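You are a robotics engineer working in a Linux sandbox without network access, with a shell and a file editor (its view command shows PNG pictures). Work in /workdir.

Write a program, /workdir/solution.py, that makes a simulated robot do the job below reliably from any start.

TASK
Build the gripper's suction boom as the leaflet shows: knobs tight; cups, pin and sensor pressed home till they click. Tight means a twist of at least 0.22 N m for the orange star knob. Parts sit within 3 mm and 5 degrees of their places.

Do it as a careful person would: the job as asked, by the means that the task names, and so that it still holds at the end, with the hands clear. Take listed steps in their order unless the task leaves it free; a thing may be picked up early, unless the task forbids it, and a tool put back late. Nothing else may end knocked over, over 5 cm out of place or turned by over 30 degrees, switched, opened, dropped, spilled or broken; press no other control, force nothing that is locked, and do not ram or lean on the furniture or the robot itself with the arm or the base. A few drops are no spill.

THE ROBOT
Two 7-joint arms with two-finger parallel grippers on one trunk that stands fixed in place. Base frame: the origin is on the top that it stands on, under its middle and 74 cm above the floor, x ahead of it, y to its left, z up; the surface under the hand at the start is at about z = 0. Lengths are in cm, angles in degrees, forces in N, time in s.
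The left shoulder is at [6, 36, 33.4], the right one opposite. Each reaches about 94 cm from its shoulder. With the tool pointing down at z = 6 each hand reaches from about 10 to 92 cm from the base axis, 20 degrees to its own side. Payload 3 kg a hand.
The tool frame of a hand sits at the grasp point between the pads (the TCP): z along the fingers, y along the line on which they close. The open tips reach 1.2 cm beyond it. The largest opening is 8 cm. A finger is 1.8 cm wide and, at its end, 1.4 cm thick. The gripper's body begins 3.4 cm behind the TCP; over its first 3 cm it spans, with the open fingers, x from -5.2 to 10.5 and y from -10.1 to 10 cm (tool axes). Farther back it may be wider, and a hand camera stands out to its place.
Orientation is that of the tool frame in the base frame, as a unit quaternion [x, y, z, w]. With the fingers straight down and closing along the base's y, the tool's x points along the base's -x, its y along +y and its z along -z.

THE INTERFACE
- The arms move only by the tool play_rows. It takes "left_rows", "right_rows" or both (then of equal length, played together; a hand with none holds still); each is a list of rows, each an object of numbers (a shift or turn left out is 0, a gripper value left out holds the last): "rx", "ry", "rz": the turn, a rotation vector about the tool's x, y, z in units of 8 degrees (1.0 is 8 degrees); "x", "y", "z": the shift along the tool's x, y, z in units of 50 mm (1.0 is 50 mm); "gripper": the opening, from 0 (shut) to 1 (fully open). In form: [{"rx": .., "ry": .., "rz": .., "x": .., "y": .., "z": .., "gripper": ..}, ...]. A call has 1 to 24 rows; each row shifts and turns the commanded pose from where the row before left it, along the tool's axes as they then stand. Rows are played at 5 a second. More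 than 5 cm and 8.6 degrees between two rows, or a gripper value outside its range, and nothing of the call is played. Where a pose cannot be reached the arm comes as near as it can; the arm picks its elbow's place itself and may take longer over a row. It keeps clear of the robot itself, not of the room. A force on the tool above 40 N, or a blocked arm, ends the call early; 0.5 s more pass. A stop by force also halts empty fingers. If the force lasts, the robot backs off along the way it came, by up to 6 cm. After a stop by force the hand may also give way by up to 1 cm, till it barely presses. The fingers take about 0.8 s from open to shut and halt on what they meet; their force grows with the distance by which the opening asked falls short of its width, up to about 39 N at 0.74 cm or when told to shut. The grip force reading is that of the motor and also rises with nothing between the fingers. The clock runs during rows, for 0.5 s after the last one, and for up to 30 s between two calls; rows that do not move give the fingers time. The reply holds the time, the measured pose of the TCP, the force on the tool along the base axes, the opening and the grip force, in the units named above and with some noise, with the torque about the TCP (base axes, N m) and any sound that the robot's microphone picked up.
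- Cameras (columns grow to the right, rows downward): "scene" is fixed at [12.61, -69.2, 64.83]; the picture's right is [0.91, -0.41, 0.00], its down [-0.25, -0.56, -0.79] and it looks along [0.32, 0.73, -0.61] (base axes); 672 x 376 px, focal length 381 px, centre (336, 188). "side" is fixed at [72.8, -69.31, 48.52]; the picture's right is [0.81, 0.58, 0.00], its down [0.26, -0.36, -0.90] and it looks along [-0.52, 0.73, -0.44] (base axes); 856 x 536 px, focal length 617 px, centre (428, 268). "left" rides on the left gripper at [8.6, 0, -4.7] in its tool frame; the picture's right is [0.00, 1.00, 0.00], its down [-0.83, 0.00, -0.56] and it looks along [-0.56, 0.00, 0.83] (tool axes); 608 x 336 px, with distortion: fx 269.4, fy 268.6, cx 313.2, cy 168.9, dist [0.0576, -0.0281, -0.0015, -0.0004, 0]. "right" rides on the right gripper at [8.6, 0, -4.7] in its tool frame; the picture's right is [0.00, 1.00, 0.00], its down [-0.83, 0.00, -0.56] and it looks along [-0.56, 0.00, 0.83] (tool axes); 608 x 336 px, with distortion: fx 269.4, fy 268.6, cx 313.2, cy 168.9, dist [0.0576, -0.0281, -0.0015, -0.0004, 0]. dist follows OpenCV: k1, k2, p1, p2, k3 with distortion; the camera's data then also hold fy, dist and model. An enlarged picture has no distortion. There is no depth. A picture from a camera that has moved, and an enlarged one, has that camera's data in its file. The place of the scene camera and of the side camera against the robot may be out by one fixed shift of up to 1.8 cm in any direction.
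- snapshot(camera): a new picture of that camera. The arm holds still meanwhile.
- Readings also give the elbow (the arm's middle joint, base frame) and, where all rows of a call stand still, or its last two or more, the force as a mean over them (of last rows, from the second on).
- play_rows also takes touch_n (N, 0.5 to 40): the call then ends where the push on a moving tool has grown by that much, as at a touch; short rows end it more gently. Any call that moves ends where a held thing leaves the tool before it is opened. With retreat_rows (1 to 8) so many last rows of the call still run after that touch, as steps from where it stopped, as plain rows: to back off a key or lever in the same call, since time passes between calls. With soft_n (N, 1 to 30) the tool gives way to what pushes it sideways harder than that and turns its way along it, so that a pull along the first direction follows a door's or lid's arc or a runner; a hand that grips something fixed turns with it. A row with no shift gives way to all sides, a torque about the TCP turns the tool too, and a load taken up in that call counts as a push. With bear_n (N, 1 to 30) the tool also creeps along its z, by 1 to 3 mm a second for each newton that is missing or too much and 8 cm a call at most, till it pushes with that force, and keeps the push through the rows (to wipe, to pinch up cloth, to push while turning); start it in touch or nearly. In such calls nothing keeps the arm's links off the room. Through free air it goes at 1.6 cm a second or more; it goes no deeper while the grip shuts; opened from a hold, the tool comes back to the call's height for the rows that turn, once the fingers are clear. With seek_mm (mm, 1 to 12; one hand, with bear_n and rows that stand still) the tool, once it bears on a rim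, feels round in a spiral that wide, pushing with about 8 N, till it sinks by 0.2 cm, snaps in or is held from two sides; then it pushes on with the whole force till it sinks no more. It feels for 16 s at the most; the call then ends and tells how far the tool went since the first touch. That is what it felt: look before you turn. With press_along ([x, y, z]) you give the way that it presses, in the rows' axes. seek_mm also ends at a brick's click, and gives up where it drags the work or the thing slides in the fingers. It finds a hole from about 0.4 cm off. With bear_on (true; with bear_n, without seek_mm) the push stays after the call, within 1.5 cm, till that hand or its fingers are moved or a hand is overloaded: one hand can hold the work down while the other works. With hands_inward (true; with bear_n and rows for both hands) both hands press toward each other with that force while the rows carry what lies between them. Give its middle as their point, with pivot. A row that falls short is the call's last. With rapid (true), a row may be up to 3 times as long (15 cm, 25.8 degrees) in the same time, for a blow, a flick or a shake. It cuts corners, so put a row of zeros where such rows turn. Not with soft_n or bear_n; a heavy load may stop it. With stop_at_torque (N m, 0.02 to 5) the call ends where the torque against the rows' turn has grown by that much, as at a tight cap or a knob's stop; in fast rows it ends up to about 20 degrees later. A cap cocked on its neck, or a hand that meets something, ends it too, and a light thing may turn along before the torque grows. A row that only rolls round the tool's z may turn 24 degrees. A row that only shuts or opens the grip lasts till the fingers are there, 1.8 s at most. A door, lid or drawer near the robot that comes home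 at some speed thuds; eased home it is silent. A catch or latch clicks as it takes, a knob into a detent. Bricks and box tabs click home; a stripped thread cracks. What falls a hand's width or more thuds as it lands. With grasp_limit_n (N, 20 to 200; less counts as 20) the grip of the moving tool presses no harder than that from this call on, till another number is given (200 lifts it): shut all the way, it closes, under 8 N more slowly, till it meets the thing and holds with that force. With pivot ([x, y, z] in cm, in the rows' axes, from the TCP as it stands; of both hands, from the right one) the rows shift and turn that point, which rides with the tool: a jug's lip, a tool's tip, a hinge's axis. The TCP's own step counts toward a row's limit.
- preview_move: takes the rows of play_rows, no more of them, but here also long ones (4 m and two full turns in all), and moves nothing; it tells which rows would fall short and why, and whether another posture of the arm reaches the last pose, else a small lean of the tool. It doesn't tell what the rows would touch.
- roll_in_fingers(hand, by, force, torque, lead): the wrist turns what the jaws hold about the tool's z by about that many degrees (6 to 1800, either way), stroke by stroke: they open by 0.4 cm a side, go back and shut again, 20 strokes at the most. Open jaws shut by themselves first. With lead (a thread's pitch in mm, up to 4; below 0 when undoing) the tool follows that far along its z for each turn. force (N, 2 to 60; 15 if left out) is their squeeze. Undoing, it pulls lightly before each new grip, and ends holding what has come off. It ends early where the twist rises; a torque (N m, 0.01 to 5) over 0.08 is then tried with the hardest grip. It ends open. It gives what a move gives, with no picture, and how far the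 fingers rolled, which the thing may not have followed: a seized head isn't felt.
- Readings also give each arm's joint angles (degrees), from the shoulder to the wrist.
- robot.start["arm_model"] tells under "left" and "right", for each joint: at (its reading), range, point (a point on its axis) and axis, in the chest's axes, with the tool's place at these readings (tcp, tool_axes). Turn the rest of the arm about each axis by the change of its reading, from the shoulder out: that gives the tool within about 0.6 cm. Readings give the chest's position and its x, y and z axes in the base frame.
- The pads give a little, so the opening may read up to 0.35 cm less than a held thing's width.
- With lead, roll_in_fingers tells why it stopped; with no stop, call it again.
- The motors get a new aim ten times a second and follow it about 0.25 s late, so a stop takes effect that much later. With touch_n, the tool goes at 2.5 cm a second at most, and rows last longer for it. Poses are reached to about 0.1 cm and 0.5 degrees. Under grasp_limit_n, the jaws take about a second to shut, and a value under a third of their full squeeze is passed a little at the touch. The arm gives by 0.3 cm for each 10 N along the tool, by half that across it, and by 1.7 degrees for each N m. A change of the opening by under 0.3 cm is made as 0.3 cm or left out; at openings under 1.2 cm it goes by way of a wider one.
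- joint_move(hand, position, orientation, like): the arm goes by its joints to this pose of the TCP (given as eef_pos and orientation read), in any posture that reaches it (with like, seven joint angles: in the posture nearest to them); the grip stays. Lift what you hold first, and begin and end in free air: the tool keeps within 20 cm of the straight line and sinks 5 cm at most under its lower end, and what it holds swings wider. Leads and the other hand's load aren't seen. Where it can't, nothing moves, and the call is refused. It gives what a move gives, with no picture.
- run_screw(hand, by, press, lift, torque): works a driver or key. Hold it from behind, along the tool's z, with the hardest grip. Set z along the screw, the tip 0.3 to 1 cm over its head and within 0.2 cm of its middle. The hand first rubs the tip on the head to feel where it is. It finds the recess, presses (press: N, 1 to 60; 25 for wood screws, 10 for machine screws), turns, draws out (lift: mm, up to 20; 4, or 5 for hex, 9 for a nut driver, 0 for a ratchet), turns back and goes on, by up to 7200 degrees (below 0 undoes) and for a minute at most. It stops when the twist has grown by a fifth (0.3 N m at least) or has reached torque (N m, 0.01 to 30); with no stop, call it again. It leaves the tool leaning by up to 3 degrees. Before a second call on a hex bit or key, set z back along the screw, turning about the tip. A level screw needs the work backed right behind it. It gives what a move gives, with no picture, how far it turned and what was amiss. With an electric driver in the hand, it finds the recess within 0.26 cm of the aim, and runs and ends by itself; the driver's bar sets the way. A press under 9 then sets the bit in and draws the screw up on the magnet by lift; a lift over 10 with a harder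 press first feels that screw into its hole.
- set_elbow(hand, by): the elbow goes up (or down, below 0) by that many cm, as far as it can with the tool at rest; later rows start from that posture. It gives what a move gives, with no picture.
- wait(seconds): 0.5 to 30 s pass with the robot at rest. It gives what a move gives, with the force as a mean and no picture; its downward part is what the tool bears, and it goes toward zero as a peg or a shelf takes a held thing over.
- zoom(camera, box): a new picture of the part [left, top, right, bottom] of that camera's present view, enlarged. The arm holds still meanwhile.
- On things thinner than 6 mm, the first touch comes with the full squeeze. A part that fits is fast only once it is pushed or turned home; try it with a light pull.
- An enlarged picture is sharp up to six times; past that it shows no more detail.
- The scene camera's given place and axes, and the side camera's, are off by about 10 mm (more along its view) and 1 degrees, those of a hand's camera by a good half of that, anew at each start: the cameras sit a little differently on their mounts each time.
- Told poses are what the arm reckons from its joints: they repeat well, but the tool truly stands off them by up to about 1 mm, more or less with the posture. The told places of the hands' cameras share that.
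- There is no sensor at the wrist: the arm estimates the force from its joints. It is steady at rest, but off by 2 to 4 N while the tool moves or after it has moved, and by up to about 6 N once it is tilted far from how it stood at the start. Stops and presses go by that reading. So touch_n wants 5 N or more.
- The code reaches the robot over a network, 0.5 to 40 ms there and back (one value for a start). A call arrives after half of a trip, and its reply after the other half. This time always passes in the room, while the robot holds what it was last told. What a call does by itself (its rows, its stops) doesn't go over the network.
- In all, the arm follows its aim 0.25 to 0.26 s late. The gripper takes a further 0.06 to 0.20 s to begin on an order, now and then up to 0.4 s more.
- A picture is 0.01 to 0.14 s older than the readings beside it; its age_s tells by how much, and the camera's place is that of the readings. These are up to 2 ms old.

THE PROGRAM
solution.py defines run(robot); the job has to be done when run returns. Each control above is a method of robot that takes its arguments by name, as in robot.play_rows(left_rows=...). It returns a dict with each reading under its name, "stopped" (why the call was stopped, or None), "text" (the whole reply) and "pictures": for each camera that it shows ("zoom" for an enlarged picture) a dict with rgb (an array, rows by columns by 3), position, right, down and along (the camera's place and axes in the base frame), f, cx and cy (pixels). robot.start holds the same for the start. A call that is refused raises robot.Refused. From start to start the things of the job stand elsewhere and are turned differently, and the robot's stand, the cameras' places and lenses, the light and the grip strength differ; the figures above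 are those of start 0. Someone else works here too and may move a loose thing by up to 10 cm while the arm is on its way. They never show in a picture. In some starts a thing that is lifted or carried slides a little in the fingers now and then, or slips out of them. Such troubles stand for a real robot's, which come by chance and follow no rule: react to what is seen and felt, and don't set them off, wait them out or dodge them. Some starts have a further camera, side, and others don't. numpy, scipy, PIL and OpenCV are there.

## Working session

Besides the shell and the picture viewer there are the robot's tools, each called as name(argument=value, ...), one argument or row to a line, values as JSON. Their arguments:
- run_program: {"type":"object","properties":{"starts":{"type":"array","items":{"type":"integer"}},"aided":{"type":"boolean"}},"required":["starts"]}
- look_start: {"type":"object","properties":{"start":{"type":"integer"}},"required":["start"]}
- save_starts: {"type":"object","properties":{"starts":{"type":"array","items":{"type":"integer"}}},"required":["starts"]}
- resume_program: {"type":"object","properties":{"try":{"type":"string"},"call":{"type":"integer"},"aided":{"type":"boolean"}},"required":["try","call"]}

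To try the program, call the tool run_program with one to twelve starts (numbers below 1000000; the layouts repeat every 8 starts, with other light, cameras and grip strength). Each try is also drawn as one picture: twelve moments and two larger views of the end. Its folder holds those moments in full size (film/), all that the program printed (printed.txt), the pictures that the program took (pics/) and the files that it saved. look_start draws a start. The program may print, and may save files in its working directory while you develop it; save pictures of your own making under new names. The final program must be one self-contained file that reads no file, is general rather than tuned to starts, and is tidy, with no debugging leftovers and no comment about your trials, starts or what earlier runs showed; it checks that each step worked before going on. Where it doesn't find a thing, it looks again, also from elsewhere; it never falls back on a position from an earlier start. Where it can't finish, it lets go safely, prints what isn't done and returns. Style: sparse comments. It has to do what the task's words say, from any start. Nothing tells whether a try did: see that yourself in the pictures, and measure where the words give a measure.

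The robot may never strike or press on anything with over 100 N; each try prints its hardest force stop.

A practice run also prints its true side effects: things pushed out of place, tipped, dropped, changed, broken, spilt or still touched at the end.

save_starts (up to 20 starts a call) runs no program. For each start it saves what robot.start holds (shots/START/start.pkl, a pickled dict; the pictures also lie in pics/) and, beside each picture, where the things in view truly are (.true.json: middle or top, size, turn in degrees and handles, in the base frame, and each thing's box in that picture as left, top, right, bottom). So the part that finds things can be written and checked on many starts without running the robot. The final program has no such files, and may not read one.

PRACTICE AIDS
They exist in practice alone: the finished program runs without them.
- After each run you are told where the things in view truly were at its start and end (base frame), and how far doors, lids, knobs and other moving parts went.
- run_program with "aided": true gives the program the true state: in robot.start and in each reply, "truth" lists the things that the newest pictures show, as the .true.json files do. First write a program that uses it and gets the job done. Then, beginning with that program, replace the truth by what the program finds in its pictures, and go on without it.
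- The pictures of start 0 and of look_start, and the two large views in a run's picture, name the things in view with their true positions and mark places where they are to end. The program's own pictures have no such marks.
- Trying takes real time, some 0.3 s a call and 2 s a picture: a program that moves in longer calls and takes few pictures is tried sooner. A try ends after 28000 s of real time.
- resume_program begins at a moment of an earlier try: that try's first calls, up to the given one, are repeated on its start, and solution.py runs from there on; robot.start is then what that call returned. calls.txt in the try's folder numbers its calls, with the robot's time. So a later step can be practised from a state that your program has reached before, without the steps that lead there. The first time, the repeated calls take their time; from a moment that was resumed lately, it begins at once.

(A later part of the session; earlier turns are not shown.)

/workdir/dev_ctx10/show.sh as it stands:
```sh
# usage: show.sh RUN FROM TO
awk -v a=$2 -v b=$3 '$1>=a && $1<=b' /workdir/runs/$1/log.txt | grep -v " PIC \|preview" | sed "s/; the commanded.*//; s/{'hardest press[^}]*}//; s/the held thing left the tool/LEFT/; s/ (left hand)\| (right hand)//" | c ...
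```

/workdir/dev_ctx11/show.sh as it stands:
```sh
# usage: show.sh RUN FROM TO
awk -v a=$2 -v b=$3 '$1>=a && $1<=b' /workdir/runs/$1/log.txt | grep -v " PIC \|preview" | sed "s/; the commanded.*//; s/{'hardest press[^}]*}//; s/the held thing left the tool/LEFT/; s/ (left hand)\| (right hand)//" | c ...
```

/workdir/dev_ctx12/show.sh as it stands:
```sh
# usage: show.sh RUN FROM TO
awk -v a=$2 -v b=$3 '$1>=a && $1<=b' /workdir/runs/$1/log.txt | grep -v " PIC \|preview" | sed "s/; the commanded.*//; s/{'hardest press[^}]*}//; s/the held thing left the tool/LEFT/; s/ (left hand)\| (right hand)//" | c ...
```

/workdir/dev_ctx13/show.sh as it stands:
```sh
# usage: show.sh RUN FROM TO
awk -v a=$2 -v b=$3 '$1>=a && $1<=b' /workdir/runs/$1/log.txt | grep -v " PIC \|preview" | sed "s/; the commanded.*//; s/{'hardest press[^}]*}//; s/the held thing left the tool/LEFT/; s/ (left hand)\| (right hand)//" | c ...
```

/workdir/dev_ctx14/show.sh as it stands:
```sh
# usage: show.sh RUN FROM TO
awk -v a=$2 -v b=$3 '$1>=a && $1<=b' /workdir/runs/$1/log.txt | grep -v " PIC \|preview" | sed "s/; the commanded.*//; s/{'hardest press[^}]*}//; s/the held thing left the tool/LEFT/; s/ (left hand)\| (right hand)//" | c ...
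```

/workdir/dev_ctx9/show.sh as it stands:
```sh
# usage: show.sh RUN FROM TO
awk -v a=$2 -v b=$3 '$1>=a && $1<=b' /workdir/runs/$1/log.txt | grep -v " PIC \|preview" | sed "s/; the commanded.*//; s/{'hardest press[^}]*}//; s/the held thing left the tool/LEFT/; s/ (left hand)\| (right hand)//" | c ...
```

View /workdir/runs/050_start93/film.png

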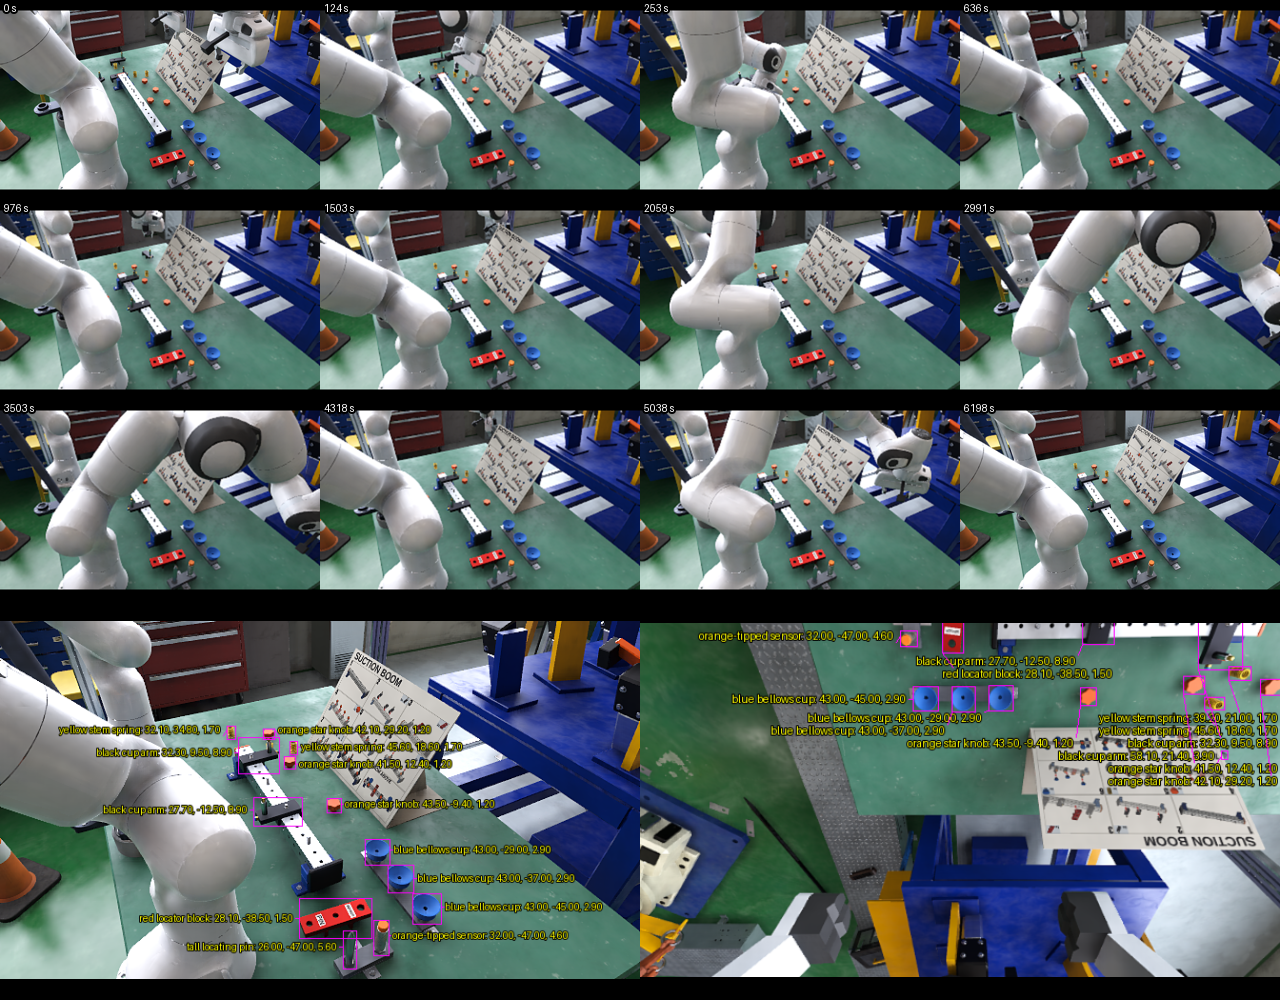

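```bash
cd /workdir && sh dev/show.sh 050_start93 490 690 200
```

```text
499 733    r 24  [21.82, 22.73, 11.76] yaw 89 lean 34 F [-0.7, -0.2, -2.5] Tz -0.08 op 2.57 0.0 E [ 18 -17  57] sw -11 q3 23  
500 734    r 3  [20.1, 23.2, 10.99] yaw 91 lean 35 F [-0.5, -1.0, -4.7] Tz -0.29 op 2.57 0.0 E [ 18 -16  56] sw -13 q3 24  
501 734 LAST [ 0.02 -0.03] [ 0.37  0.74 60.84]
502 736    r 1  [20.11, 23.2, 10.99] yaw 91 lean 35 F [-0.7, -0.9, -4.6] Tz -0.3 op 2.57 0.1 E [ 18 -16  56] sw -13 q3 24  
503 739    r 12 {'touch_n': 8} [20.03, 23.23, 4.96] yaw 91 lean 35 F [-1.1, -0.3, -2.9] Tz -0.08 op 2.57 0.2 E [ 19 -13  52] sw -14 q3 20  
504 740    r 2  [20.04, 23.22, 4.98] yaw 91 lean 35 F [-1.0, -0.3, -2.8] Tz -0.08 op 2.57 0.1 E [ 19 -13  52] sw -14 q3 20  
505 741    r 3 {'grasp_limit_n': 200} [20.04, 23.22, 4.98] yaw 91 lean 35 F [-1.1, 0.0, -3.0] Tz -0.09 op 1.18 37.3 E [ 19 -13  52] sw -14 q3 20  
506 741 NOTE arm [-0.04  0.08  0.  ] [ 0.31  0.71 62.14]
507 743    r 5  [20.05, 23.17, 6.43] yaw 91 lean 35 F [-2.0, -0.3, -4.9] Tz -0.09 op 1.18 36.9 E [ 19 -14  54] sw -14 q3 21  
508 744    r 4  [20.03, 23.17, 10.91] yaw 91 lean 35 F [0.8, -0.5, -4.8] Tz 0.17 op 1.18 37.2 E [ 18 -16  56] sw -13 q3 24  
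510 746    r 6  [29.06, 27.06, 8.06] yaw 60 lean 35 F [-0.9, 0.2, -2.5] Tz -0.04 op 0.71 37.0 E [ 11 -10  52] sw 9 q3 -8  
511 746 HOLD arm [  0.17   0.54 101.14] [-1.02 -0.01  1.2 ] [0.44 0.05 1.67] [ 0.4   0.58 94.64]
511 746 SLID
512 748    r 8 {'touch_n': 10} [29.27, 27.44, 6.23] yaw 59 lean 35 F [-0.9, -0.1, -3.4] Tz 0.01 op 0.0 29.0 E [11 -9 51] sw 10 q3 -8 stopped in row 5: LEFT 
512 748 TROUBLE the arm has slipped out of the fingers
513 749    r 3  [29.29, 27.48, 6.2] yaw 59 lean 35 F [-0.2, -0.4, -4.3] Tz -0.04 op 0.0 28.9 E [10 -9 51] sw 10 q3 -8  
515 752    r 10  [29.27, 27.4, 24.0] yaw 59 lean 35 F [-0.9, -0.7, -3.6] Tz 0.1 op 0.0 28.5 E [  5 -17  60] sw 15 q3 -34  
516 753    r 0 JM [29.34, 27.39, 24.01] yaw 59 lean 35 F [-1.2, 0.5, -3.1] Tz 0.08 op 0.0 28.3 E [  7 -17  60] sw 12 q3 -30  
517 754    r 0 JM [29.25, 27.42, 23.98] yaw 59 lean 35 F [-1.9, 0.0, -4.4] Tz 0.08 op 0.0 28.9 E [  7 -17  60] sw 10 q3 -28  
518 755    r 0 JM [29.26, 27.41, 23.98] yaw 59 lean 35 F [-1.6, -0.3, -3.9] Tz -0.2 op 0.0 28.3 E [  8 -18  60] sw 8 q3 -24  
519 756    r 0 JM [29.19, 27.46, 23.97] yaw 59 lean 35 F [-0.9, -1.5, -4.2] Tz 0.13 op 0.0 28.6 E [ 10 -18  60] sw 5 q3 -19  
520 756    r 0 JM [29.24, 27.45, 24.0] yaw 59 lean 35 F [-0.2, -0.9, -3.3] Tz 0.03 op 0.0 28.8 E [ 10 -18  61] sw 2 q3 -14  
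521 757    r 0 JM [29.21, 27.46, 24.0] yaw 59 lean 35 F [-1.5, 0.4, -3.6] Tz -0.14 op 0.0 29.2 E [ 12 -19  61] sw -0 q3 -9  
522 758    r 0 JM [29.24, 27.44, 23.98] yaw 59 lean 35 F [0.5, -0.2, -3.3] Tz -0.02 op 0.0 28.6 E [ 13 -19  61] sw -3 q3 -3  
522 758 SWING 7 [106.  23. -34. 121.  21.   6.  -2.] [ 70.  19.  -3. 120. -33.   7.  40.]
524 763    r 22  [33.65, 26.89, 18.26] yaw -0 lean 34 F [-0.8, 0.4, 0.3] Tz -0.02 op 0.0 28.7 E [ 24 -14  49] sw -12 q3 17  
525 763 LEADS arm [(0.77, [24.7, 27.9, 2.4], 0), (0.61, [24.9, 26.7, 1.8], 90), (0.59, [25.1, 26.8, 1.8], 90)]
527 771    r 24  [44.06, -24.73, 50.99] yaw -0 lean 8 F [-1.3, -0.4, -2.0] Tz -0.13 op 0.0 29.0 E [  0 -38  65] sw -1 q3 -1  
528 773    r 10  [36.06, -36.07, 61.89] yaw 0 lean 0 F [-0.6, 0.0, -0.9] Tz -0.13 op 0.0 28.7 E [ -7 -40  63] sw -8 q3 -6  
530 779    l 24  [26.6, 23.69, 14.37] yaw -60 lean 34 F [-0.7, 0.9, 0.2] Tz -0.02 op 2.6 0.0 E [ 7 35 66] sw -0 q3 1  
533 784    l 24  [36.01, 35.9, 62.01] yaw -0 lean 0 F [-0.7, 0.7, 1.6] Tz -0.01 op 2.6 0.0 E [-6 41 63] sw 12 q3 -9  
535 790    r 24  [40.44, 8.6, 25.61] yaw 101 lean 7 F [-0.2, 0.5, -0.5] Tz 0.18 op 0.0 28.8 E [ 14 -27  64] sw -0 q3 8  
536 792    r 10  [28.44, 25.07, 13.47] yaw 135 lean 10 F [-0.2, -1.2, 0.5] Tz 0.17 op 0.0 28.6 E [ 18 -16  56] sw -7 q3 15  
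537 792 RECOGNISE arm [24.66 27.91  2.36] [25.64  0.  ] [  0.39   0.79 142.74]
537 792 ENTER arm [24.66 27.91  2.36] None False
540 804    r 20  [29.51, -19.11, 18.19] yaw 105 lean 34 F [-3.1, 3.2, 0.4] Tz 0.1 op 0.0 28.7 E [  5 -37  66] sw -0 q3 -1  
541 804 BOOM [30.01 -7.    0.   -0.01  0.  ] [ 0.01 -0.02  0.  ] [  0.44   0.92 113.68]
543 808    r 18  [28.97, 27.29, 14.27] yaw 0 lean 34 F [-2.0, 1.7, 1.9] Tz 0.13 op 0.0 28.5 E [ 20 -12  50] sw -3 q3 6  
545 808 EXAMINE arm [22.87 27.05  0.   25.64  0.  ] -> [22.89 27.05  0.   25.69  0.  ] [ 0.44  0.99 57.2 ]
546 808 PLAN arm right mount 2.27 [  5.    5.    1.2   0.  -12.    0.    0.    0. ] mount 0 lean 12 12 [0. 0. 1.] [ 30.01 -23.52   5.2   -0.01   0.  ]
548 811    r 10  [27.45, 29.2, 11.02] yaw 26 lean 12 F [0.1, 0.6, 1.1] Tz 0.05 op 2.6 0.1 E [ 16 -10  50] sw -1 q3 2  
549 811 LAST [-0.02 -0.04] [ 0.41  1.   58.5 ]
550 813    r 1  [27.45, 29.2, 11.02] yaw 26 lean 12 F [0.0, 0.4, 1.1] Tz 0.05 op 2.6 0.1 E [ 16 -10  50] sw -1 q3 2  
551 816    r 13 {'touch_n': 8} [27.44, 29.2, 4.99] yaw 26 lean 12 F [0.2, 0.8, 0.3] Tz 0.15 op 2.6 0.1 E [17 -8 47] sw -1 q3 3  
552 817    r 2  [27.44, 29.2, 5.0] yaw 26 lean 12 F [0.3, 0.8, 0.3] Tz 0.14 op 2.6 0.0 E [17 -8 47] sw -1 q3 3  
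553 818    r 3 {'grasp_limit_n': 200} [27.44, 29.2, 5.0] yaw 26 lean 12 F [0.2, 0.9, 0.4] Tz 0.14 op 1.21 36.9 E [17 -8 47] sw -1 q3 3  
554 818 NOTE arm [ 0.01 -0.03  0.  ] [ 0.43  1.   47.06]
555 820    r 5  [27.44, 29.17, 6.49] yaw 25 lean 12 F [-0.9, 1.5, -1.6] Tz -0.12 op 1.21 37.1 E [17 -9 48] sw -1 q3 3  
556 822    r 4  [27.4, 29.22, 11.02] yaw 26 lean 12 F [-0.8, 0.0, -2.2] Tz 0.01 op 1.21 36.8 E [ 16 -10  50] sw 0 q3 1  
558 823    r 24  [27.34, 29.26, 17.74] yaw 25 lean 12 F [-2.6, 1.8, 2.8] Tz 0.18 op 0.0 28.8 E [ 15 -12  53] sw 0 q3 1 stopped in row 4: LEFT 
558 823 TROUBLE the right hand was stopped: stopped in row 4: LEFT
559 824    r 3  [27.34, 29.26, 17.74] yaw 26 lean 12 F [-1.8, 0.9, 0.4] Tz 0.09 op 0.0 28.5 E [ 15 -12  53] sw 0 q3 1  
561 825    r 4  [27.29, 29.27, 23.97] yaw 26 lean 12 F [-0.1, 2.5, 1.2] Tz -0.06 op 0.0 28.7 E [ 15 -13  55] sw -1 q3 1  
563 828    r 10  [31.68, 28.73, 18.22] yaw 0 lean 34 F [-1.0, 2.8, 1.3] Tz 0.27 op 0.0 28.7 E [ 21 -11  49] sw -2 q3 4  
564 828 LEADS arm [(0.58, [32.1, 20.7, 1.8], 90), (0.45, [28.7, 18.7, 1.8], 90), (0.43, [32.1, 20.6, 1.8], 90)]
566 832    r 6  [36.26, 18.9, 13.02] yaw -15 lean 34 F [-0.3, 2.4, -0.6] Tz 0.13 op 0.0 28.5 E [ 21 -16  54] sw 1 q3 2  
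569 837    r 24  [34.46, 20.6, 13.56] yaw 123 lean 7 F [0.0, 0.3, -0.8] Tz -0.08 op 0.0 28.5 E [ 19 -18  57] sw -7 q3 14  
570 840    r 12  [33.7, 21.23, 13.79] yaw -180 lean 5 F [-0.9, 0.5, -1.9] Tz -0.05 op 0.0 28.6 E [ 19 -18  57] sw -11 q3 19  
571 840 RECOGNISE arm [32.15 20.64  1.8 ] [29.68 90.  ] [  0.27   0.82 149.24]
571 840 ENTER arm [32.15 20.64  1.8 ] None False
573 858    r 24  [41.84, -27.89, 52.35] yaw 36 lean 1 F [0.9, 1.9, -1.3] Tz -0.01 op 0.0 28.9 E [ -4 -39  64] sw -0 q3 -1  
574 860    r 8  [36.02, -36.04, 61.94] yaw 0 lean 0 F [1.2, 1.3, -2.0] Tz 0.07 op 0.0 28.3 E [ -7 -37  63] sw -2 q3 -2  
577 866    l 24  [36.13, 22.63, 13.72] yaw 30 lean 34 F [-0.2, -0.5, 1.4] Tz -0.07 op 2.6 0.1 E [14 34 65] sw -1 q3 -7  
579 866 EXAMINE arm [29.26 21.71  1.8  29.68 90.  ] -> [29.22 21.76  1.8  29.38 90.  ] [ 0.27  0.93 60.32]
580 866 PLAN arm left stage 20.93 [0.   0.   3.   0.   0.   0.   0.   1.17] carry [   3.5     0.45    1.5   -12.71 -120.95  120.95] lean 12 12 [0. 0. 1.] [  59.06   39.51    1.8  -120.     90.  ]
582 873    l 5  [32.94, 22.22, 8.2] yaw 29 lean 12 F [0.8, -0.8, 1.6] Tz -0.05 op 4.4 0.0 E [13 33 65] sw -1 q3 0  
583 873 LAST [-0.04 -0.01] [ 0.35  0.78 66.82]
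584 874    l 1  [32.94, 22.22, 8.21] yaw 29 lean 12 F [0.7, -0.7, 1.6] Tz -0.02 op 4.4 0.0 E [13 33 65] sw -1 q3 0  
585 877    l 12 {'touch_n': 8} [32.96, 22.18, 2.3] yaw 30 lean 12 F [0.8, -1.1, 1.6] Tz -0.03 op 4.4 0.0 E [20 29 62] sw -3 q3 6  
586 878    l 2  [32.93, 22.17, 2.31] yaw 30 lean 12 F [1.0, -1.3, 1.6] Tz -0.06 op 4.4 0.1 E [20 29 62] sw -3 q3 6  
587 879    l 3 {'grasp_limit_n': 200} [32.93, 22.18, 2.31] yaw 30 lean 12 F [0.6, -0.8, 1.9] Tz -0.04 op 2.98 37.0 E [20 29 62] sw -3 q3 6  
588 879 NOTE arm [0.02 0.04 0.  ] [ 0.37  0.72 40.82]
589 881    l 5  [32.99, 22.18, 3.74] yaw 30 lean 12 F [0.5, 0.0, 0.5] Tz 0.07 op 2.98 37.1 E [18 29 63] sw -3 q3 4  
590 882    l 4  [32.94, 22.13, 8.26] yaw 30 lean 12 F [1.3, -1.8, -0.1] Tz -0.16 op 2.98 37.1 E [12 33 65] sw -1 q3 0  
592 888    l 24  [50.91, 31.57, 8.27] yaw -82 lean 6 F [0.3, -1.5, -1.6] Tz 0.07 op 2.98 37.0 E [21 33 62] sw -1 q3 -10  
593 891    l 11  [56.02, 37.33, 5.36] yaw -120 lean 12 F [0.2, -0.9, -0.3] Tz -0.06 op 2.98 37.2 E [26 35 59] sw -1 q3 -10  
594 892    l 5 {'touch_n': 10} [56.06, 37.29, 3.14] yaw -120 lean 12 F [0.4, 0.0, 0.0] Tz -0.11 op 2.98 36.7 E [28 34 58] sw -1 q3 -11  
595 896    l 15 {'touch_n': 6.0} [56.01, 37.34, 2.27] yaw -120 lean 12 F [-1.0, -0.6, 0.1] Tz -0.1 op 2.98 37.2 E [28 34 57] sw -2 q3 -12  
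596 897    l 3  [56.01, 37.34, 2.27] yaw -120 lean 12 F [-1.1, -0.8, 0.1] Tz -0.1 op 4.37 0.0 E [28 34 57] sw -2 q3 -12  
597 899    l 6  [55.52, 36.43, 7.13] yaw -120 lean 12 F [-1.1, 0.9, -0.5] Tz -0.19 op 4.37 0.0 E [24 35 60] sw -0 q3 -9  
599 901    l 10  [55.5, 36.41, 24.06] yaw -120 lean 12 F [0.7, 0.1, 0.7] Tz 0.02 op 4.37 0.0 E [12 36 66] sw 1 q3 -5  
601 906    l 20  [59.05, 35.41, 13.83] yaw -45 lean 34 F [-0.8, 0.1, -1.1] Tz -0.25 op 4.37 0.1 E [27 31 58] sw -4 q3 -10  
604 911    l 22  [57.02, 40.47, 14.5] yaw -135 lean 5 F [0.6, -1.9, 1.1] Tz -0.04 op 4.37 0.1 E [20 37 63] sw 1 q3 3  
605 911 RECOGNISE arm [56.02 39.01  1.8 ] [-119.61   90.  ] [  0.32   0.77 134.68]
605 911 ENTER arm [56.02 39.01  1.8 ] None False
608 931    l 24  [59.82, 36.41, 13.78] yaw -30 lean 34 F [-1.1, -0.4, -2.4] Tz -0.09 op 4.37 0.0 E [29 32 56] sw -5 q3 -10  
610 931 EXAMINE arm [  59.05   39.57    1.8  -119.61   90.  ] -> [  59.07   39.59    1.8  -119.63   90.  ] [ 0.33  0.9  63.18]
611 931 PLAN arm left stage 8.39 [0.   0.   1.19 0.   0.   0.   0.   0.63] carry [  5.01  -0.     5.3   82.32 -82.32  59.81] lean 18 66 [0. 0. 1.] [ 56.27  40.96   0.19 -90.     6.  ]
613 942    l 12  [51.96, 37.89, 7.77] yaw -30 lean 18 F [1.5, -1.3, 2.2] Tz -0.03 op 2.57 0.1 E [23 40 61] sw 3 q3 28  
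614 942 LAST [-0.05 -0.01] [ 0.35  0.95 74.1 ]
615 944    l 1  [51.98, 37.86, 7.79] yaw -30 lean 18 F [1.5, -1.4, 2.2] Tz -0.02 op 2.57 0.0 E [23 40 61] sw 3 q3 28  
616 946    l 12 {'touch_n': 8} [51.98, 37.89, 1.84] yaw -30 lean 18 F [-0.7, -1.8, 2.5] Tz 0.04 op 2.57 0.0 E [28 45 56] sw 12 q3 37  
617 947    l 2  [51.97, 37.87, 1.84] yaw -30 lean 18 F [-0.7, -1.8, 2.5] Tz 0.04 op 2.57 0.1 E [28 45 56] sw 12 q3 37  
618 949    l 3 {'grasp_limit_n': 200} [51.97, 37.88, 1.86] yaw -30 lean 18 F [-1.1, -1.9, 3.4] Tz 0.03 op 1.12 37.9 E [28 45 56] sw 12 q3 37  
619 949 NOTE arm [-0.01  0.01  0.  ] [ 0.29  0.96 30.16]
620 950    l 5  [51.93, 37.9, 3.34] yaw -30 lean 18 F [0.3, -2.0, -1.0] Tz -0.03 op 1.12 36.3 E [26 44 58] sw 10 q3 35  
621 952    l 4  [52.01, 37.83, 7.88] yaw -30 lean 18 F [1.9, -0.9, 1.0] Tz -0.17 op 1.12 37.5 E [23 40 61] sw 3 q3 28  
623 956    l 20  [55.8, 35.94, 8.47] yaw 0 lean 66 F [-3.1, -1.4, -1.4] Tz -0.23 op 1.12 37.2 E [37 34 44] sw -6 q3 -8  
624 958    l 5 {'touch_n': 10} [55.76, 35.92, 6.24] yaw 0 lean 66 F [-2.3, 1.5, -0.5] Tz 0.08 op 1.12 37.0 E [37 34 42] sw -7 q3 -8  
625 962    l 16 {'touch_n': 6.0} [55.76, 35.94, 5.41] yaw 0 lean 66 F [-2.4, -1.7, 2.4] Tz -0.16 op 1.12 36.7 E [38 34 42] sw -7 q3 -8  
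626 963    l 3  [55.75, 35.94, 5.41] yaw 0 lean 66 F [-2.1, -1.2, 0.1] Tz -0.17 op 2.64 0.0 E [38 34 42] sw -7 q3 -8  
627 965    l 6  [60.32, 35.95, 7.35] yaw 0 lean 66 F [-2.2, -1.3, 0.3] Tz -0.13 op 2.64 0.1 E [38 35 36] sw -6 q3 -7  
629 968    l 10  [60.36, 35.92, 23.93] yaw 0 lean 66 F [-1.7, -0.3, -0.2] Tz -0.12 op 2.64 0.1 E [37 35 44] sw -5 q3 -7  
631 970    l 10  [59.08, 35.46, 14.37] yaw -45 lean 34 F [-2.7, 0.0, -0.1] Tz -0.22 op 2.64 0.1 E [27 33 58] sw -0 q3 -2  
634 976    l 22  [57.05, 40.5, 15.07] yaw -135 lean 5 F [0.6, -0.1, 1.0] Tz -0.02 op 2.64 0.1 E [19 38 63] sw 2 q3 10  
635 976 RECOGNISE arm [55.6  38.95  2.36] [-84.87   0.  ] [  0.35   0.86 136.76]
635 976 ENTER arm [55.6  38.95  2.36] None False
638 985    l 24  [44.71, -6.09, 20.68] yaw 149 lean 25 F [0.1, -1.0, 1.9] Tz -0.04 op 2.64 0.1 E [17 29 63] sw 7 q3 28  
639 988    l 10  [27.99, -19.38, 19.02] yaw 120 lean 34 F [1.4, -2.6, 2.9] Tz -0.21 op 2.64 0.1 E [17 23 61] sw 12 q3 21  
640 988 BOOM [30.02 -7.02  0.   -0.01  0.  ] [-0.03  0.02  0.  ] [  0.46   0.91 128.8 ]
642 994    l 24  [55.61, 22.68, 23.75] yaw -120 lean 28 F [-0.6, 0.2, 0.2] Tz -0.14 op 2.64 0.1 E [14 33 65] sw 2 q3 6  
643 996    l 11  [55.23, 34.46, 14.89] yaw -90 lean 34 F [-1.8, -0.6, 0.5] Tz -0.23 op 2.64 0.0 E [21 33 62] sw 2 q3 0  
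645 996 EXAMINE arm [ 55.42  40.93   0.   -84.87   0.  ] -> [ 55.4   40.92   0.   -84.73   0.  ] [ 0.42  0.99 57.2 ]
646 996 PLAN arm left mount 0.34 [5.  5.  1.2 0.  0.  0.  0.  0. ] mount 0 lean 0 0 [0. 0. 1.] [ 29.98 -23.5    5.2   -0.01   0.  ]
648 999    l 8  [55.88, 35.88, 10.94] yaw -85 lean 0 F [-0.2, -1.0, 0.9] Tz -0.05 op 2.64 0.0 E [22 37 62] sw 2 q3 8  
649 999 LAST [0.   0.01] [ 0.42  0.96 57.98]
650 1001    l 1  [55.88, 35.88, 10.94] yaw -85 lean 0 F [-0.3, -1.3, 0.9] Tz -0.06 op 2.64 0.0 E [22 37 62] sw 2 q3 8  
651 1004    l 12 {'touch_n': 8} [55.89, 35.92, 4.96] yaw -85 lean 0 F [0.8, -1.4, 1.8] Tz -0.1 op 2.64 0.0 E [26 37 59] sw 3 q3 5  
652 1004    l 2  [55.88, 35.92, 4.97] yaw -85 lean 0 F [0.8, -1.5, 1.8] Tz -0.11 op 2.64 0.1 E [26 37 59] sw 3 q3 5  
653 1006    l 3 {'grasp_limit_n': 200} [55.88, 35.92, 4.97] yaw -85 lean 0 F [0.8, -1.4, 1.9] Tz -0.11 op 1.21 36.9 E [26 37 59] sw 3 q3 5  
654 1006 NOTE arm [0.03 0.01 0.  ] [ 0.5   0.89 41.34]
655 1008    l 5  [55.85, 35.92, 6.49] yaw -85 lean 0 F [-2.0, -0.4, -0.4] Tz -0.04 op 1.21 37.6 E [25 37 60] sw 3 q3 5  
656 1009    l 4  [55.84, 35.93, 10.94] yaw -85 lean 0 F [1.4, 0.8, -0.1] Tz -0.1 op 1.21 37.0 E [22 37 62] sw 2 q3 7  
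658 1011    l 24  [55.91, 35.85, 26.37] yaw -85 lean 0 F [-0.6, -1.8, 0.4] Tz -0.06 op 0.0 26.6 E [12 36 65] sw -1 q3 8 stopped in row 7: LEFT {'heard': 'thud'}
658 1011 TROUBLE the left hand was stopped: stopped in row 7: LEFT
659 1012    l 3  [55.9, 35.86, 26.35] yaw -85 lean 0 F [-1.2, -2.0, -0.5] Tz -0.06 op 0.0 26.7 E [12 36 65] sw -1 q3 8  
661 1013    l 3  [55.9, 35.86, 26.36] yaw -85 lean 0 F [-1.3, -1.8, -0.5] Tz -0.05 op 0.0 27.1 E [12 36 65] sw -1 q3 8  
663 1016    l 9  [58.82, 32.4, 19.03] yaw -45 lean 34 F [-1.8, 2.1, 0.7] Tz 0.02 op 0.0 27.0 E [26 34 59] sw 3 q3 8  
664 1016 LEADS arm [(0.41, [78.0, 44.7, 2.4], 0), (0.38, [78.4, 47.6, 1.8], 90), (0.38, [78.2, 44.4, 1.8], 90), (0.38, [78.2, 38.5, 1.8], 90), (0.38, [78.0, 47.7, 2.4], 0), (0.36, [78.3, 47.9, 1.8], 9
666 1023    l 24  [74.47, 41.65, 14.39] yaw -135 lean 34 F [1.1, -0.8, -0.2] Tz 0.02 op 0.0 26.9 E [30 38 56] sw 8 q3 3  
669 1029    l 24  [73.0, 44.34, 14.17] yaw -0 lean 10 F [-1.0, 0.0, 1.4] Tz -0.07 op 0.0 27.1 E [29 40 56] sw 3 q3 6  
670 1030    l 2  [73.01, 44.34, 14.17] yaw -0 lean 10 F [-0.9, -0.1, 1.4] Tz -0.03 op 0.0 27.5 E [29 40 56] sw 3 q3 6  
671 1030 RECOGNISE arm [79.79 44.88  2.36] [-89.92   0.  ] [  0.22   0.58 152.1 ]
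671 1030 ENTER arm [79.79 44.88  2.36] None False
674 1043    l 24  [64.81, 3.88, 29.45] yaw 1 lean 16 F [-0.5, -0.6, 2.2] Tz -0.04 op 0.0 27.3 E [27 30 58] sw 9 q3 21  
675 1047    l 20  [34.68, -23.88, 19.04] yaw 0 lean 34 F [-1.1, -0.5, 1.5] Tz -0.06 op 0.0 26.9 E [26 17 51] sw 19 q3 29  
676 1047 BOOM [29.99 -7.    0.   -0.01  0.  ] [0.   0.01 0.  ] [  0.46   0.95 105.28]
678 1053    l 24  [75.94, 31.79, 33.05] yaw -121 lean 26 F [2.2, -1.8, 0.2] Tz 0.07 op 0.0 27.0 E [24 37 61] sw 9 q3 22  
679 1056    l 13  [76.3, 41.97, 15.08] yaw -135 lean 34 F [0.0, 0.1, 0.0] Tz -0.07 op 0.0 26.8 E [30 40 55] sw 13 q3 11  
680 1056 GONE arm [ 79.79  46.87   0.   -89.92   0.  ]
680 1056 TROUBLE something has been moved
682 1058    l 6  [76.3, 41.95, 24.02] yaw -135 lean 34 F [0.4, -2.4, -0.2] Tz -0.03 op 0.0 26.9 E [26 40 59] sw 11 q3 15  
684 1060    l 7  [74.75, 37.7, 19.05] yaw -105 lean 34 F [1.2, 1.1, 0.5] Tz -0.02 op 0.0 27.0 E [30 36 56] sw 10 q3 12  
685 1060 LEADS arm [(0.64, [79.6, 30.4, 2.4], 0), (0.57, [78.5, 30.6, 1.8], 90), (0.52, [78.5, 31.0, 1.8], 90), (0.5, [79.6, 38.6, 2.4], 0), (0.48, [78.5, 38.8, 1.8], 90), (0.47, [78.5, 42.5, 1.8], 90
687 1066    l 16  [77.98, 30.32, 15.18] yaw -165 lean 20 F [0.9, -0.2, 0.3] Tz -0.13 op 0.0 27.2 E [31 41 53] sw 23 q3 28  
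690 1072    l 24  [75.16, 32.58, 14.23] yaw -30 lean 10 F [0.1, -0.7, 1.2] Tz 0.0 op 0.0 26.9 E [31 39 55] sw 10 q3 16  
```

```bash
cd /workdir && cat dev/p4_world.py
```

```text
# ---------------------------------------------------------------- what is where

COLOURS = {'block': 'red', 'cup': 'blue', 'knob': 'orange', 'spring': 'yellow', 'arm': 'black', 'sensor': 'steel', 'pin': 'steel'}
COUNTS = {'arm': 3, 'block': 1, 'knob': 4, 'spring': 3, 'cup': 3, 'sensor': 1, 'pin': 1}
SYMMETRY = {'arm': 360, 'block': 360, 'knob': 60}
RODS = ('sensor', 'pin')
DULL = ('steel', 'black')
LONG = ('arm', 'block', *RODS)
SPIGOT = 1.1
NEAREST_FENCE, FENCE_FROM_BOOM, ELBOW_RADIUS = 55, 64, 9


def on_table(shift, turn):
    return shift, shift, 0, 0, 0, turn


def move(things, motion):
    for thing in things:
        thing.pose = motion @ thing.pose


def neighbours(thing, others, reach):
    """How many of the others are of the thing's kind and within reach of it."""
    return sum(other.kind == thing.kind and math.dist(thing.middle(), other.middle()) < reach for other in others)


def best_views(pictures, thing, count=3):
    """The pictures that show most of the thing, those from straight above first."""
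    def worth(picture):
        eye = picture.camera[:3, 3] - thing.middle()
        return picture.shows(thing.points(2.5), []).mean() * (eye[2] / np.linalg.norm(eye)) ** 2

    return sorted(pictures, key=worth, reverse=True)[:count] if len(pictures) > count else pictures


def merit(result):
    return (result.edge + 0.4 * result.colour) * min(1, result.length / 16)


def best_fit(guesses, pictures, others, spread, finalists=2, possible=bool):
    """Fits each group of things in guesses, and gives the possible group that matches best with its fit."""
    pictures = best_views(pictures, guesses[0][0])

    def run(groups, **effort):
        results = [(group, fit(group, pictures, others, spread, **effort)) for group in groups]
        for group, result in results:
            move(group, result.motion)
        return sorted(results, key=lambda item: (not possible(item[0][0]), -merit(item[1])))

    if len(guesses) > finalists:
        guesses = [group for group, _ in run(guesses, rounds=5, tries=120)[:finalists]]
    return run(guesses)[0]


def faint(edge, colour):
    """Whether too little shows of a thing; a clear outline makes up for a colour that glare has washed out."""
    return colour + 1.5 * edge < 0.6


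def convincing(kind, result, strictness=1.0):
    least = {'pin': 0.11, 'sensor': 0.15, 'arm': 0.15, 'spring': 0.17}.get(kind, 0.22)
    return result.edge > least * strictness and not faint(result.edge, result.colour) and result.length > 2


def yaw_spread(thing, turn):
    return turn if thing.kind in SYMMETRY or lean(thing.pose) > 3 else 0


def both_ways(things):
    middle = frame(*things[0].middle())
    return [things, [thing.at(middle @ frame(yaw=180) @ inverse(middle) @ thing.pose) for thing in things]]


def variants(thing):
    """The thing, and the turns of it that look much the same."""
    symmetry = SYMMETRY.get(thing.kind) if upright(thing) else None
    if symmetry == 360:
        return both_ways([thing.at(thing.pose)])
    return [[thing.at(thing.pose @ frame(yaw=yaw))] for yaw in ((0, symmetry / 2) if symmetry else (0,))]


def shifted_match(part, result, pictures, others):
    """A saddle's outline also fits some way along its length; gives the part and its fit where it matches best."""
    if part.kind in ('arm', 'block') and result.colour < 0.85:
        guesses = [[part.at(part.pose @ frame(shift))] for shift in (-6, -4, -2, 2, 4, 6)]
        (other,), better = best_fit(guesses, pictures, others, on_table(0.6, 3))
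        if merit(better) > 1.25 * merit(result) and gap(part.pose, other.pose) > 1:
            log('SHIFTED', xyy(part.pose), xyy(other.pose), np.round(result[1:], 2), np.round(better[1:], 2))
            return other, better
    return part, result


def calibrate(hand, pictures, boom):
    """Finds how the hand's camera truly sits, and the boom's pose, from the holes in the boom's top; tells how many fit."""
    holes = np.array([(0, v, 7.0) for v in HOLES])
    spots = [dark_spots(p, 0.7 * p.f / (p.camera[2, 3] - 7) * abs(p.camera[2, 2])) for p in pictures]
    start, mount = boom.pose, hand.told_mount
    slack = np.array([1, 1, 1.5, 1, 1, 1, 5, 5, 5])

    def place(x):
        hand.mount, boom.pose = mount @ twist(x[:6]), start @ frame(x[6], x[7], 0, x[8])

    def misses(x, pairs):
        place(x)
        errors = [(p.project(carried(boom.pose, holes[k])) - at).ravel() * (p.camera[2, 3] - 7) / p.f
                  for p, (k, at) in zip(pictures, pairs)]
        return np.concatenate([*errors, 0.05 * x / slack])

    def settle(x):
        for tolerance in (1.2, 0.6, 0.25):
            place(x)
            pairs = []
            for picture, found in zip(pictures, spots):
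                apart = np.linalg.norm(picture.on_level(found, 7)[:, None] - carried(boom.pose, holes), axis=2)
                near = apart.min(1) < tolerance
                pairs.append((apart.argmin(1)[near], found[near]))
            x = least_squares(misses, x, args=(pairs,), loss='soft_l1', f_scale=0.04).x
        matched = (np.hypot(*misses(x, pairs)[:-9].reshape(-1, 2).T) < 0.08).sum()
        return matched - ((x / slack) ** 2).sum(), x

    starts = [np.insert(np.zeros(7), k, shift) for k in (0, 6) for shift in product((0, -1.1, 1.1), repeat=2)]
    matched, x = max(map(settle, starts), key=lambda result: result[0])
    place(x)
    return matched


class World:
    def __init__(self, hands):
        self.hands = hands
        self.fixed = [Thing('base', frame(*hand.shoulder[:2])) for hand in hands] + [Thing('pole', frame())]
        self.set_fence(max(NEAREST_FENCE, hands[0].pose[1, 3] + 14))
        self.loose, self.fitted, self.homes, self.phantoms = [], [], [], []
        self.boom = self.leaflet = self.rack = None

    def set_fence(self, y):
        self.fence = Thing('fence', frame(30, y))
        self.hands[0].elbow_limit = y - ELBOW_RADIUS

    def things(self, *left_out):
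        return [thing for thing in self.fixed + self.fitted + self.loose if thing not in left_out]

    def around(self, *left_out):
        return Obstacles([*self.things(*left_out), *self.phantoms, self.fence])

    def find_boom(self, pictures):
        def capped(boom):
            """How well the ends' colours bear out this way round."""
            return sum(sample(picture.colour(colour), picture.project(points)[None]).mean() for picture in pictures
                       for colour, points in Template(picture, [boom], self.fixed).colours if colour in ('orange', 'black'))

        for _, pose in sightings(Thing('boom', frame()), 'grey', pictures, self.fixed, range(-90, 90, 2), 0.35)[:3]:
            found = [best_fit([group], pictures, self.fixed, on_table(1.2, 1.5)) for group in both_ways([Thing('boom', pose)])]
            (boom,), result = max(found, key=lambda item: capped(*item[0]))
            log('boom', xyy(boom.pose), result[1:], [capped(*f[0]) for f in found])
            if result.edge > 0.12 and result.colour > 0.55:
                self.boom = boom
                self.fixed.append(boom)
                self.set_fence(boom.pose[1, 3] + FENCE_FROM_BOOM)
                return

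    def find_leaflet(self, pictures):
        sheet = np.mgrid[0:1, -19:20:38 / 7, 1.5:29:3].reshape(3, -1).T
        border = np.array([*((0, v, z) for v in (-23, 23) for z in range(1, 30, 3)), *((-2, v, -1) for v in range(-20, 21, 2))])
        places = product(range(35, 71), range(-40, 51, 3), range(-40, 41, 4))
        poses = np.array([frame(x, y, 0.3, yaw, 30) for x, y, yaw in places])
        greys = [np.where(picture.silhouette([*picture.fingers, *self.fixed], 1), np.nan, picture.colour('grey'))
                 for picture in pictures]

        def share(points, poses):
            points = points @ poses[:, :3, :3].transpose(0, 2, 1) + poses[:, None, :3, 3]
            values = np.hstack([sample(grey, picture.project(points), np.nan) for picture, grey in zip(pictures, greys)])
            return np.nansum(values, 1) / (np.isfinite(values).sum(1) + 20)

        scores, guesses = np.hstack([share(sheet, some) - share(border, some) for some in np.array_split(poses, 30)]), []
        for pose in poses[np.argsort(-scores)[:100]]:
            if len(guesses) < 4 and all(gap(pose, other.pose) > 3 for other, in guesses):
                guesses.append([Thing('leaflet', pose)])
        if scores.max() > 0.4:
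            (leaflet,), result = best_fit(guesses, pictures, self.fixed, on_table(1.2, 3))
            log('leaflet', xyy(leaflet.pose), result[1:], scores.max())
            if result.edge > 0.25 and result.colour > 0.55:
                self.leaflet = leaflet
                self.fixed.append(leaflet)

    def find_rack(self, pictures):
        for _, pose in sightings(Thing('sensor', frame(z=0.5)), 'orange', pictures, self.things(), [0], 0.1)[:3]:
            guesses = []
            for yaw in range(0, 360, 45):
                rack = shifted(pose, z=-0.5) @ frame(yaw=yaw) @ frame(-3)
                guesses.append([Thing('sensor', pose), Thing('pin', rack @ frame(-3, 0, 0.5)), Thing('rack', rack)])
            (sensor, pin, rack), result = best_fit(guesses, pictures, self.things(), on_table(0.8, 15))
            log('rack', xyy(rack.pose), result[1:])
            if result.edge > 0.12 and result.colour > 0.55:
                self.rack = rack
                self.fixed.append(rack)
                self.loose += [sensor, pin]
                self.homes += [thing.at(shifted(home.pose)) for thing in (sensor, pin) for home in (sensor, pin)]
                return

    def in_bounds(self, thing):
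        """Whether the thing is on the table and not behind the leaflet."""
        u, v, _ = carried(inverse(self.boom.pose), thing.middle())
        behind, aside, _ = carried(inverse(self.leaflet.pose), thing.middle())
        return -35 < u < 53 and -60 < v < 56.5 and (behind < 0 or abs(aside) > 24)

    def missing(self):
        """The kind of each part that is not accounted for."""
        return list((Counter(COUNTS) - Counter(thing.kind for thing in self.loose + self.fitted)).elements())

    def forget_gone(self, picture):
        """Drops the loose things that are not where the picture should show them, and tells whether there were any."""
        known = list(self.loose)
        for thing in known:
            template = Template(picture, [thing], self.things(thing))
            whole = sum(map(len, paint(thing.pieces, template.grain).values()))
            if thing.kind not in RODS and template.count > 0.5 * whole and faint(*template.match(np.eye(4)[None], 1))[0]:
                log('GONE', thing.kind, xyy(thing.pose))
                self.loose.remove(thing)
        return self.loose != known

    def find_standing(self, pictures):
        """Finds the parts that stand upright on the table or on their strip."""
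        for kind in ('block', 'cup', 'knob', 'spring', 'arm'):
            symmetry = SYMMETRY.get(kind, 0)
            rest = Thing(kind, frame(z=0.8 * (kind == 'cup')))
            yaws = range(0, 360, 10) if symmetry == 360 else [0]
            for _, pose in sightings(rest, COLOURS[kind], pictures, self.things(), yaws, 0.25)[:10]:
                guess = Thing(kind, pose)
                if distance(self.things(), guess.middle()) < 0.3 or not self.in_bounds(guess):
                    continue
                (thing,), result = best_fit(variants(guess), pictures, self.things(), on_table(0.9, 12 * bool(symmetry)))
                sound = distance(self.things(), thing.points()).min() > -0.7
                log(kind, xyy(thing.pose), np.round(result[1:], 2), sound)
                if result.edge > 0.25 and not faint(result.edge, result.colour) and sound:
                    self.loose.append(thing)

    def is_new(self, thing):
        return self.in_bounds(thing) and not neighbours(thing, self.loose + self.fitted, 1.6)

    def has_room(self, part):
        """Whether the part can be there without going through the table or another thing."""
        points = part.points(0.4)
        spigot = SPIGOT * (part.kind in RODS and upright(part))
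        inside = distance(self.things(part), points[points[:, 2] >= points[:, 2].min() + spigot], 0.0) < -0.3
        return points[:, 2].min() > -0.25 and inside.mean() < 0.04

    def settled(self, part):
        """The part raised until it just lies on what is under it."""
        points, others = part.points(0.4), self.things(part)
        for lift in np.arange(max(0, -points[:, 2].min()), 7, 0.2):
            if distance(others, points + lift * UP, 0.0).min() > -0.15:
                return part.moved(frame(z=lift))
        return part

    def propped(self, part):
        """The lying part as it would rest on what is under it; a rod tips so as to lie low."""
        pitches = sorted(range(-40, 41, 8), key=abs) if part.kind in RODS else [0]
        return min((self.settled(tipped(part, (0, pitch, 0))) for pitch in pitches), key=lambda thing: thing.middle()[2])

    def stood(self, rod):
        """The upright rod set down on what is under it, or into the hole there."""
        blocks = [thing.pose for thing in self.fitted if thing.kind == 'block']
        holes = [home.pose for home in self.homes] + [block @ frame(u) for block in blocks for u in (-5, 5)]
        in_hole = any(math.dist(rod.pose[:2, 3], hole[:2, 3]) < 0.5 for hole in holes)
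        column = rod.pose[:3, 3] + np.outer(np.arange(2, -2, -0.05), UP)
        top = column[distance(self.things(rod), column) < 0.02, 2].max(initial=0)
        return rod.moved(frame(z=max(0, top - SPIGOT * in_hole) - rod.pose[2, 3]))

    def leads(self, kind, pictures):
        """Where the pictures suggest that a missing part is, on the table, on the boom or in a seat; best first."""
        colour = COLOURS[kind]
        alike = {'steel', 'grey', 'black'} if colour in DULL else {colour}
        high = [Thing('', thing.pose, pieces) for thing in self.things()
                if (pieces := tuple(piece for piece in thing.pieces
                                    if piece.colour in alike or thing.pose[2, 3] + piece.z1 > 8.4))]

        def likely(guess):
            foot = np.r_[guess.middle()[:2], guess.points()[:, 2].min()]
            return self.is_new(guess) and (foot[2] < 6 or distance([self.boom, *self.fitted], foot, 4.0) < 3)

        patches, guesses = [], [place.at(place.pose) for place in self.homes + self.phantoms if place.kind == kind]
        for level, known in ((0, self.things()), (7, high)):
            for rest in rests(kind):
                yaws = range(0, 360, 12) if kind in LONG or lean(rest.pose) > 3 else [0]
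                found = sightings(rest.moved(frame(z=level)), colour, pictures, known, yaws, 0.12)[:12]
                patches += [(score - level / 70, rest.at(pose)) for score, pose in found]
            if kind in RODS:
                standing = (Thing(kind, pose) for pose in posts(pictures, self.things(), level))
                guesses += map(self.stood, islice(filter(likely, standing), 4))
        chosen = []
        for _, guess in sorted(patches, key=lambda patch: -patch[0]):
            if neighbours(guess, chosen, 3) < len(RESTS[kind]) and likely(guess):
                chosen.append(guess)
        results = []
        for guess in filter(self.is_new, guesses + chosen[:12]):
            spread = on_table(0.5, yaw_spread(guess, 10))
            result = fit([guess], best_views(pictures, guess), self.things(), spread, rounds=6, tries=150)
            move([guess], result.motion)
            if convincing(kind, result, 0.5) and self.is_new(guess):
                colourless = not paint(guess.pieces, 1.0)
                results.append((merit(result._replace(colour=0.5) if colourless else result), guess))
        log('LEADS', kind, [(round(s, 2), g.middle().round(1).tolist(), round(lean(g.pose))) for s, g in sorted(results, key=lambda r: -r[0])[:6]])
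        return [guess for _, guess in sorted(results, key=lambda result: -result[0])]

    def recognise(self, lead, pictures):
        """The part as close pictures show it near the lead, however it lies, and the fit."""
        others, (x, y, _), foot = self.things(lead), lead.middle(), lead.points()[:, 2].min()
        guesses = [lead.moved(frame(z=lift)) for lift in ((0, 0.7) if upright(lead) and foot > 5 else (0,))]
        ahead = lead.pose[:2, 0 if lead.kind in SYMMETRY else 2]
        heading = math.degrees(math.atan2(ahead[1], ahead[0]))
        for kind in RODS if lead.kind in RODS else [lead.kind]:
            for rest in rests(kind):
                turns = (0, 180) if kind in LONG else range(0, 360, 45) if lean(rest.pose) > 3 else (0, 30)
                for turn in turns:
                    lying = rest.moved(frame(x, y, 0, heading + turn))
                    raised = self.propped(lying.moved(frame(z=5 * (foot > 5))))
                    guesses += [lying, raised] if gap(lying.pose, raised.pose) > 0.1 else [lying]
        spread = on_table(0.6, 8 if lead.kind in LONG else 18)
        (found,), result = best_fit([[guess] for guess in guesses], pictures, others, spread, 4, self.has_room)
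        found, result = shifted_match(found, result, pictures, others)
        if found.kind in RODS and upright(found):
            found = self.stood(found)
        propped = not upright(found) and found.middle()[2] > nearest_rest(found)[2].middle()[2] + 0.15
        if propped or not self.has_room(found) or not convincing(found.kind, result, 1.4):
            turns = [*np.eye(3) * 18, *np.eye(3) * -18, *np.eye(3)[:2] * 42, *np.eye(3)[:2] * -42]
            guesses = [[self.settled(tipped(found, turn))] for turn in turns]
            (askew,), free = best_fit(guesses, pictures, others, (0.4, 0.4, 0.4, 14, 14, 14), 3, self.has_room)
            log('ASKEW', xyy(askew.pose), np.round(free[1:], 2), self.has_room(askew))
            if self.has_room(askew) and (free.edge > (1.15 if propped else 1.5) * result.edge or not self.has_room(found)):
                found, result = askew, free
        log('RECOGNISE', found.kind, found.middle(), xyy(found.pose)[3:], np.round(result[1:], 2))
        return found, result
```

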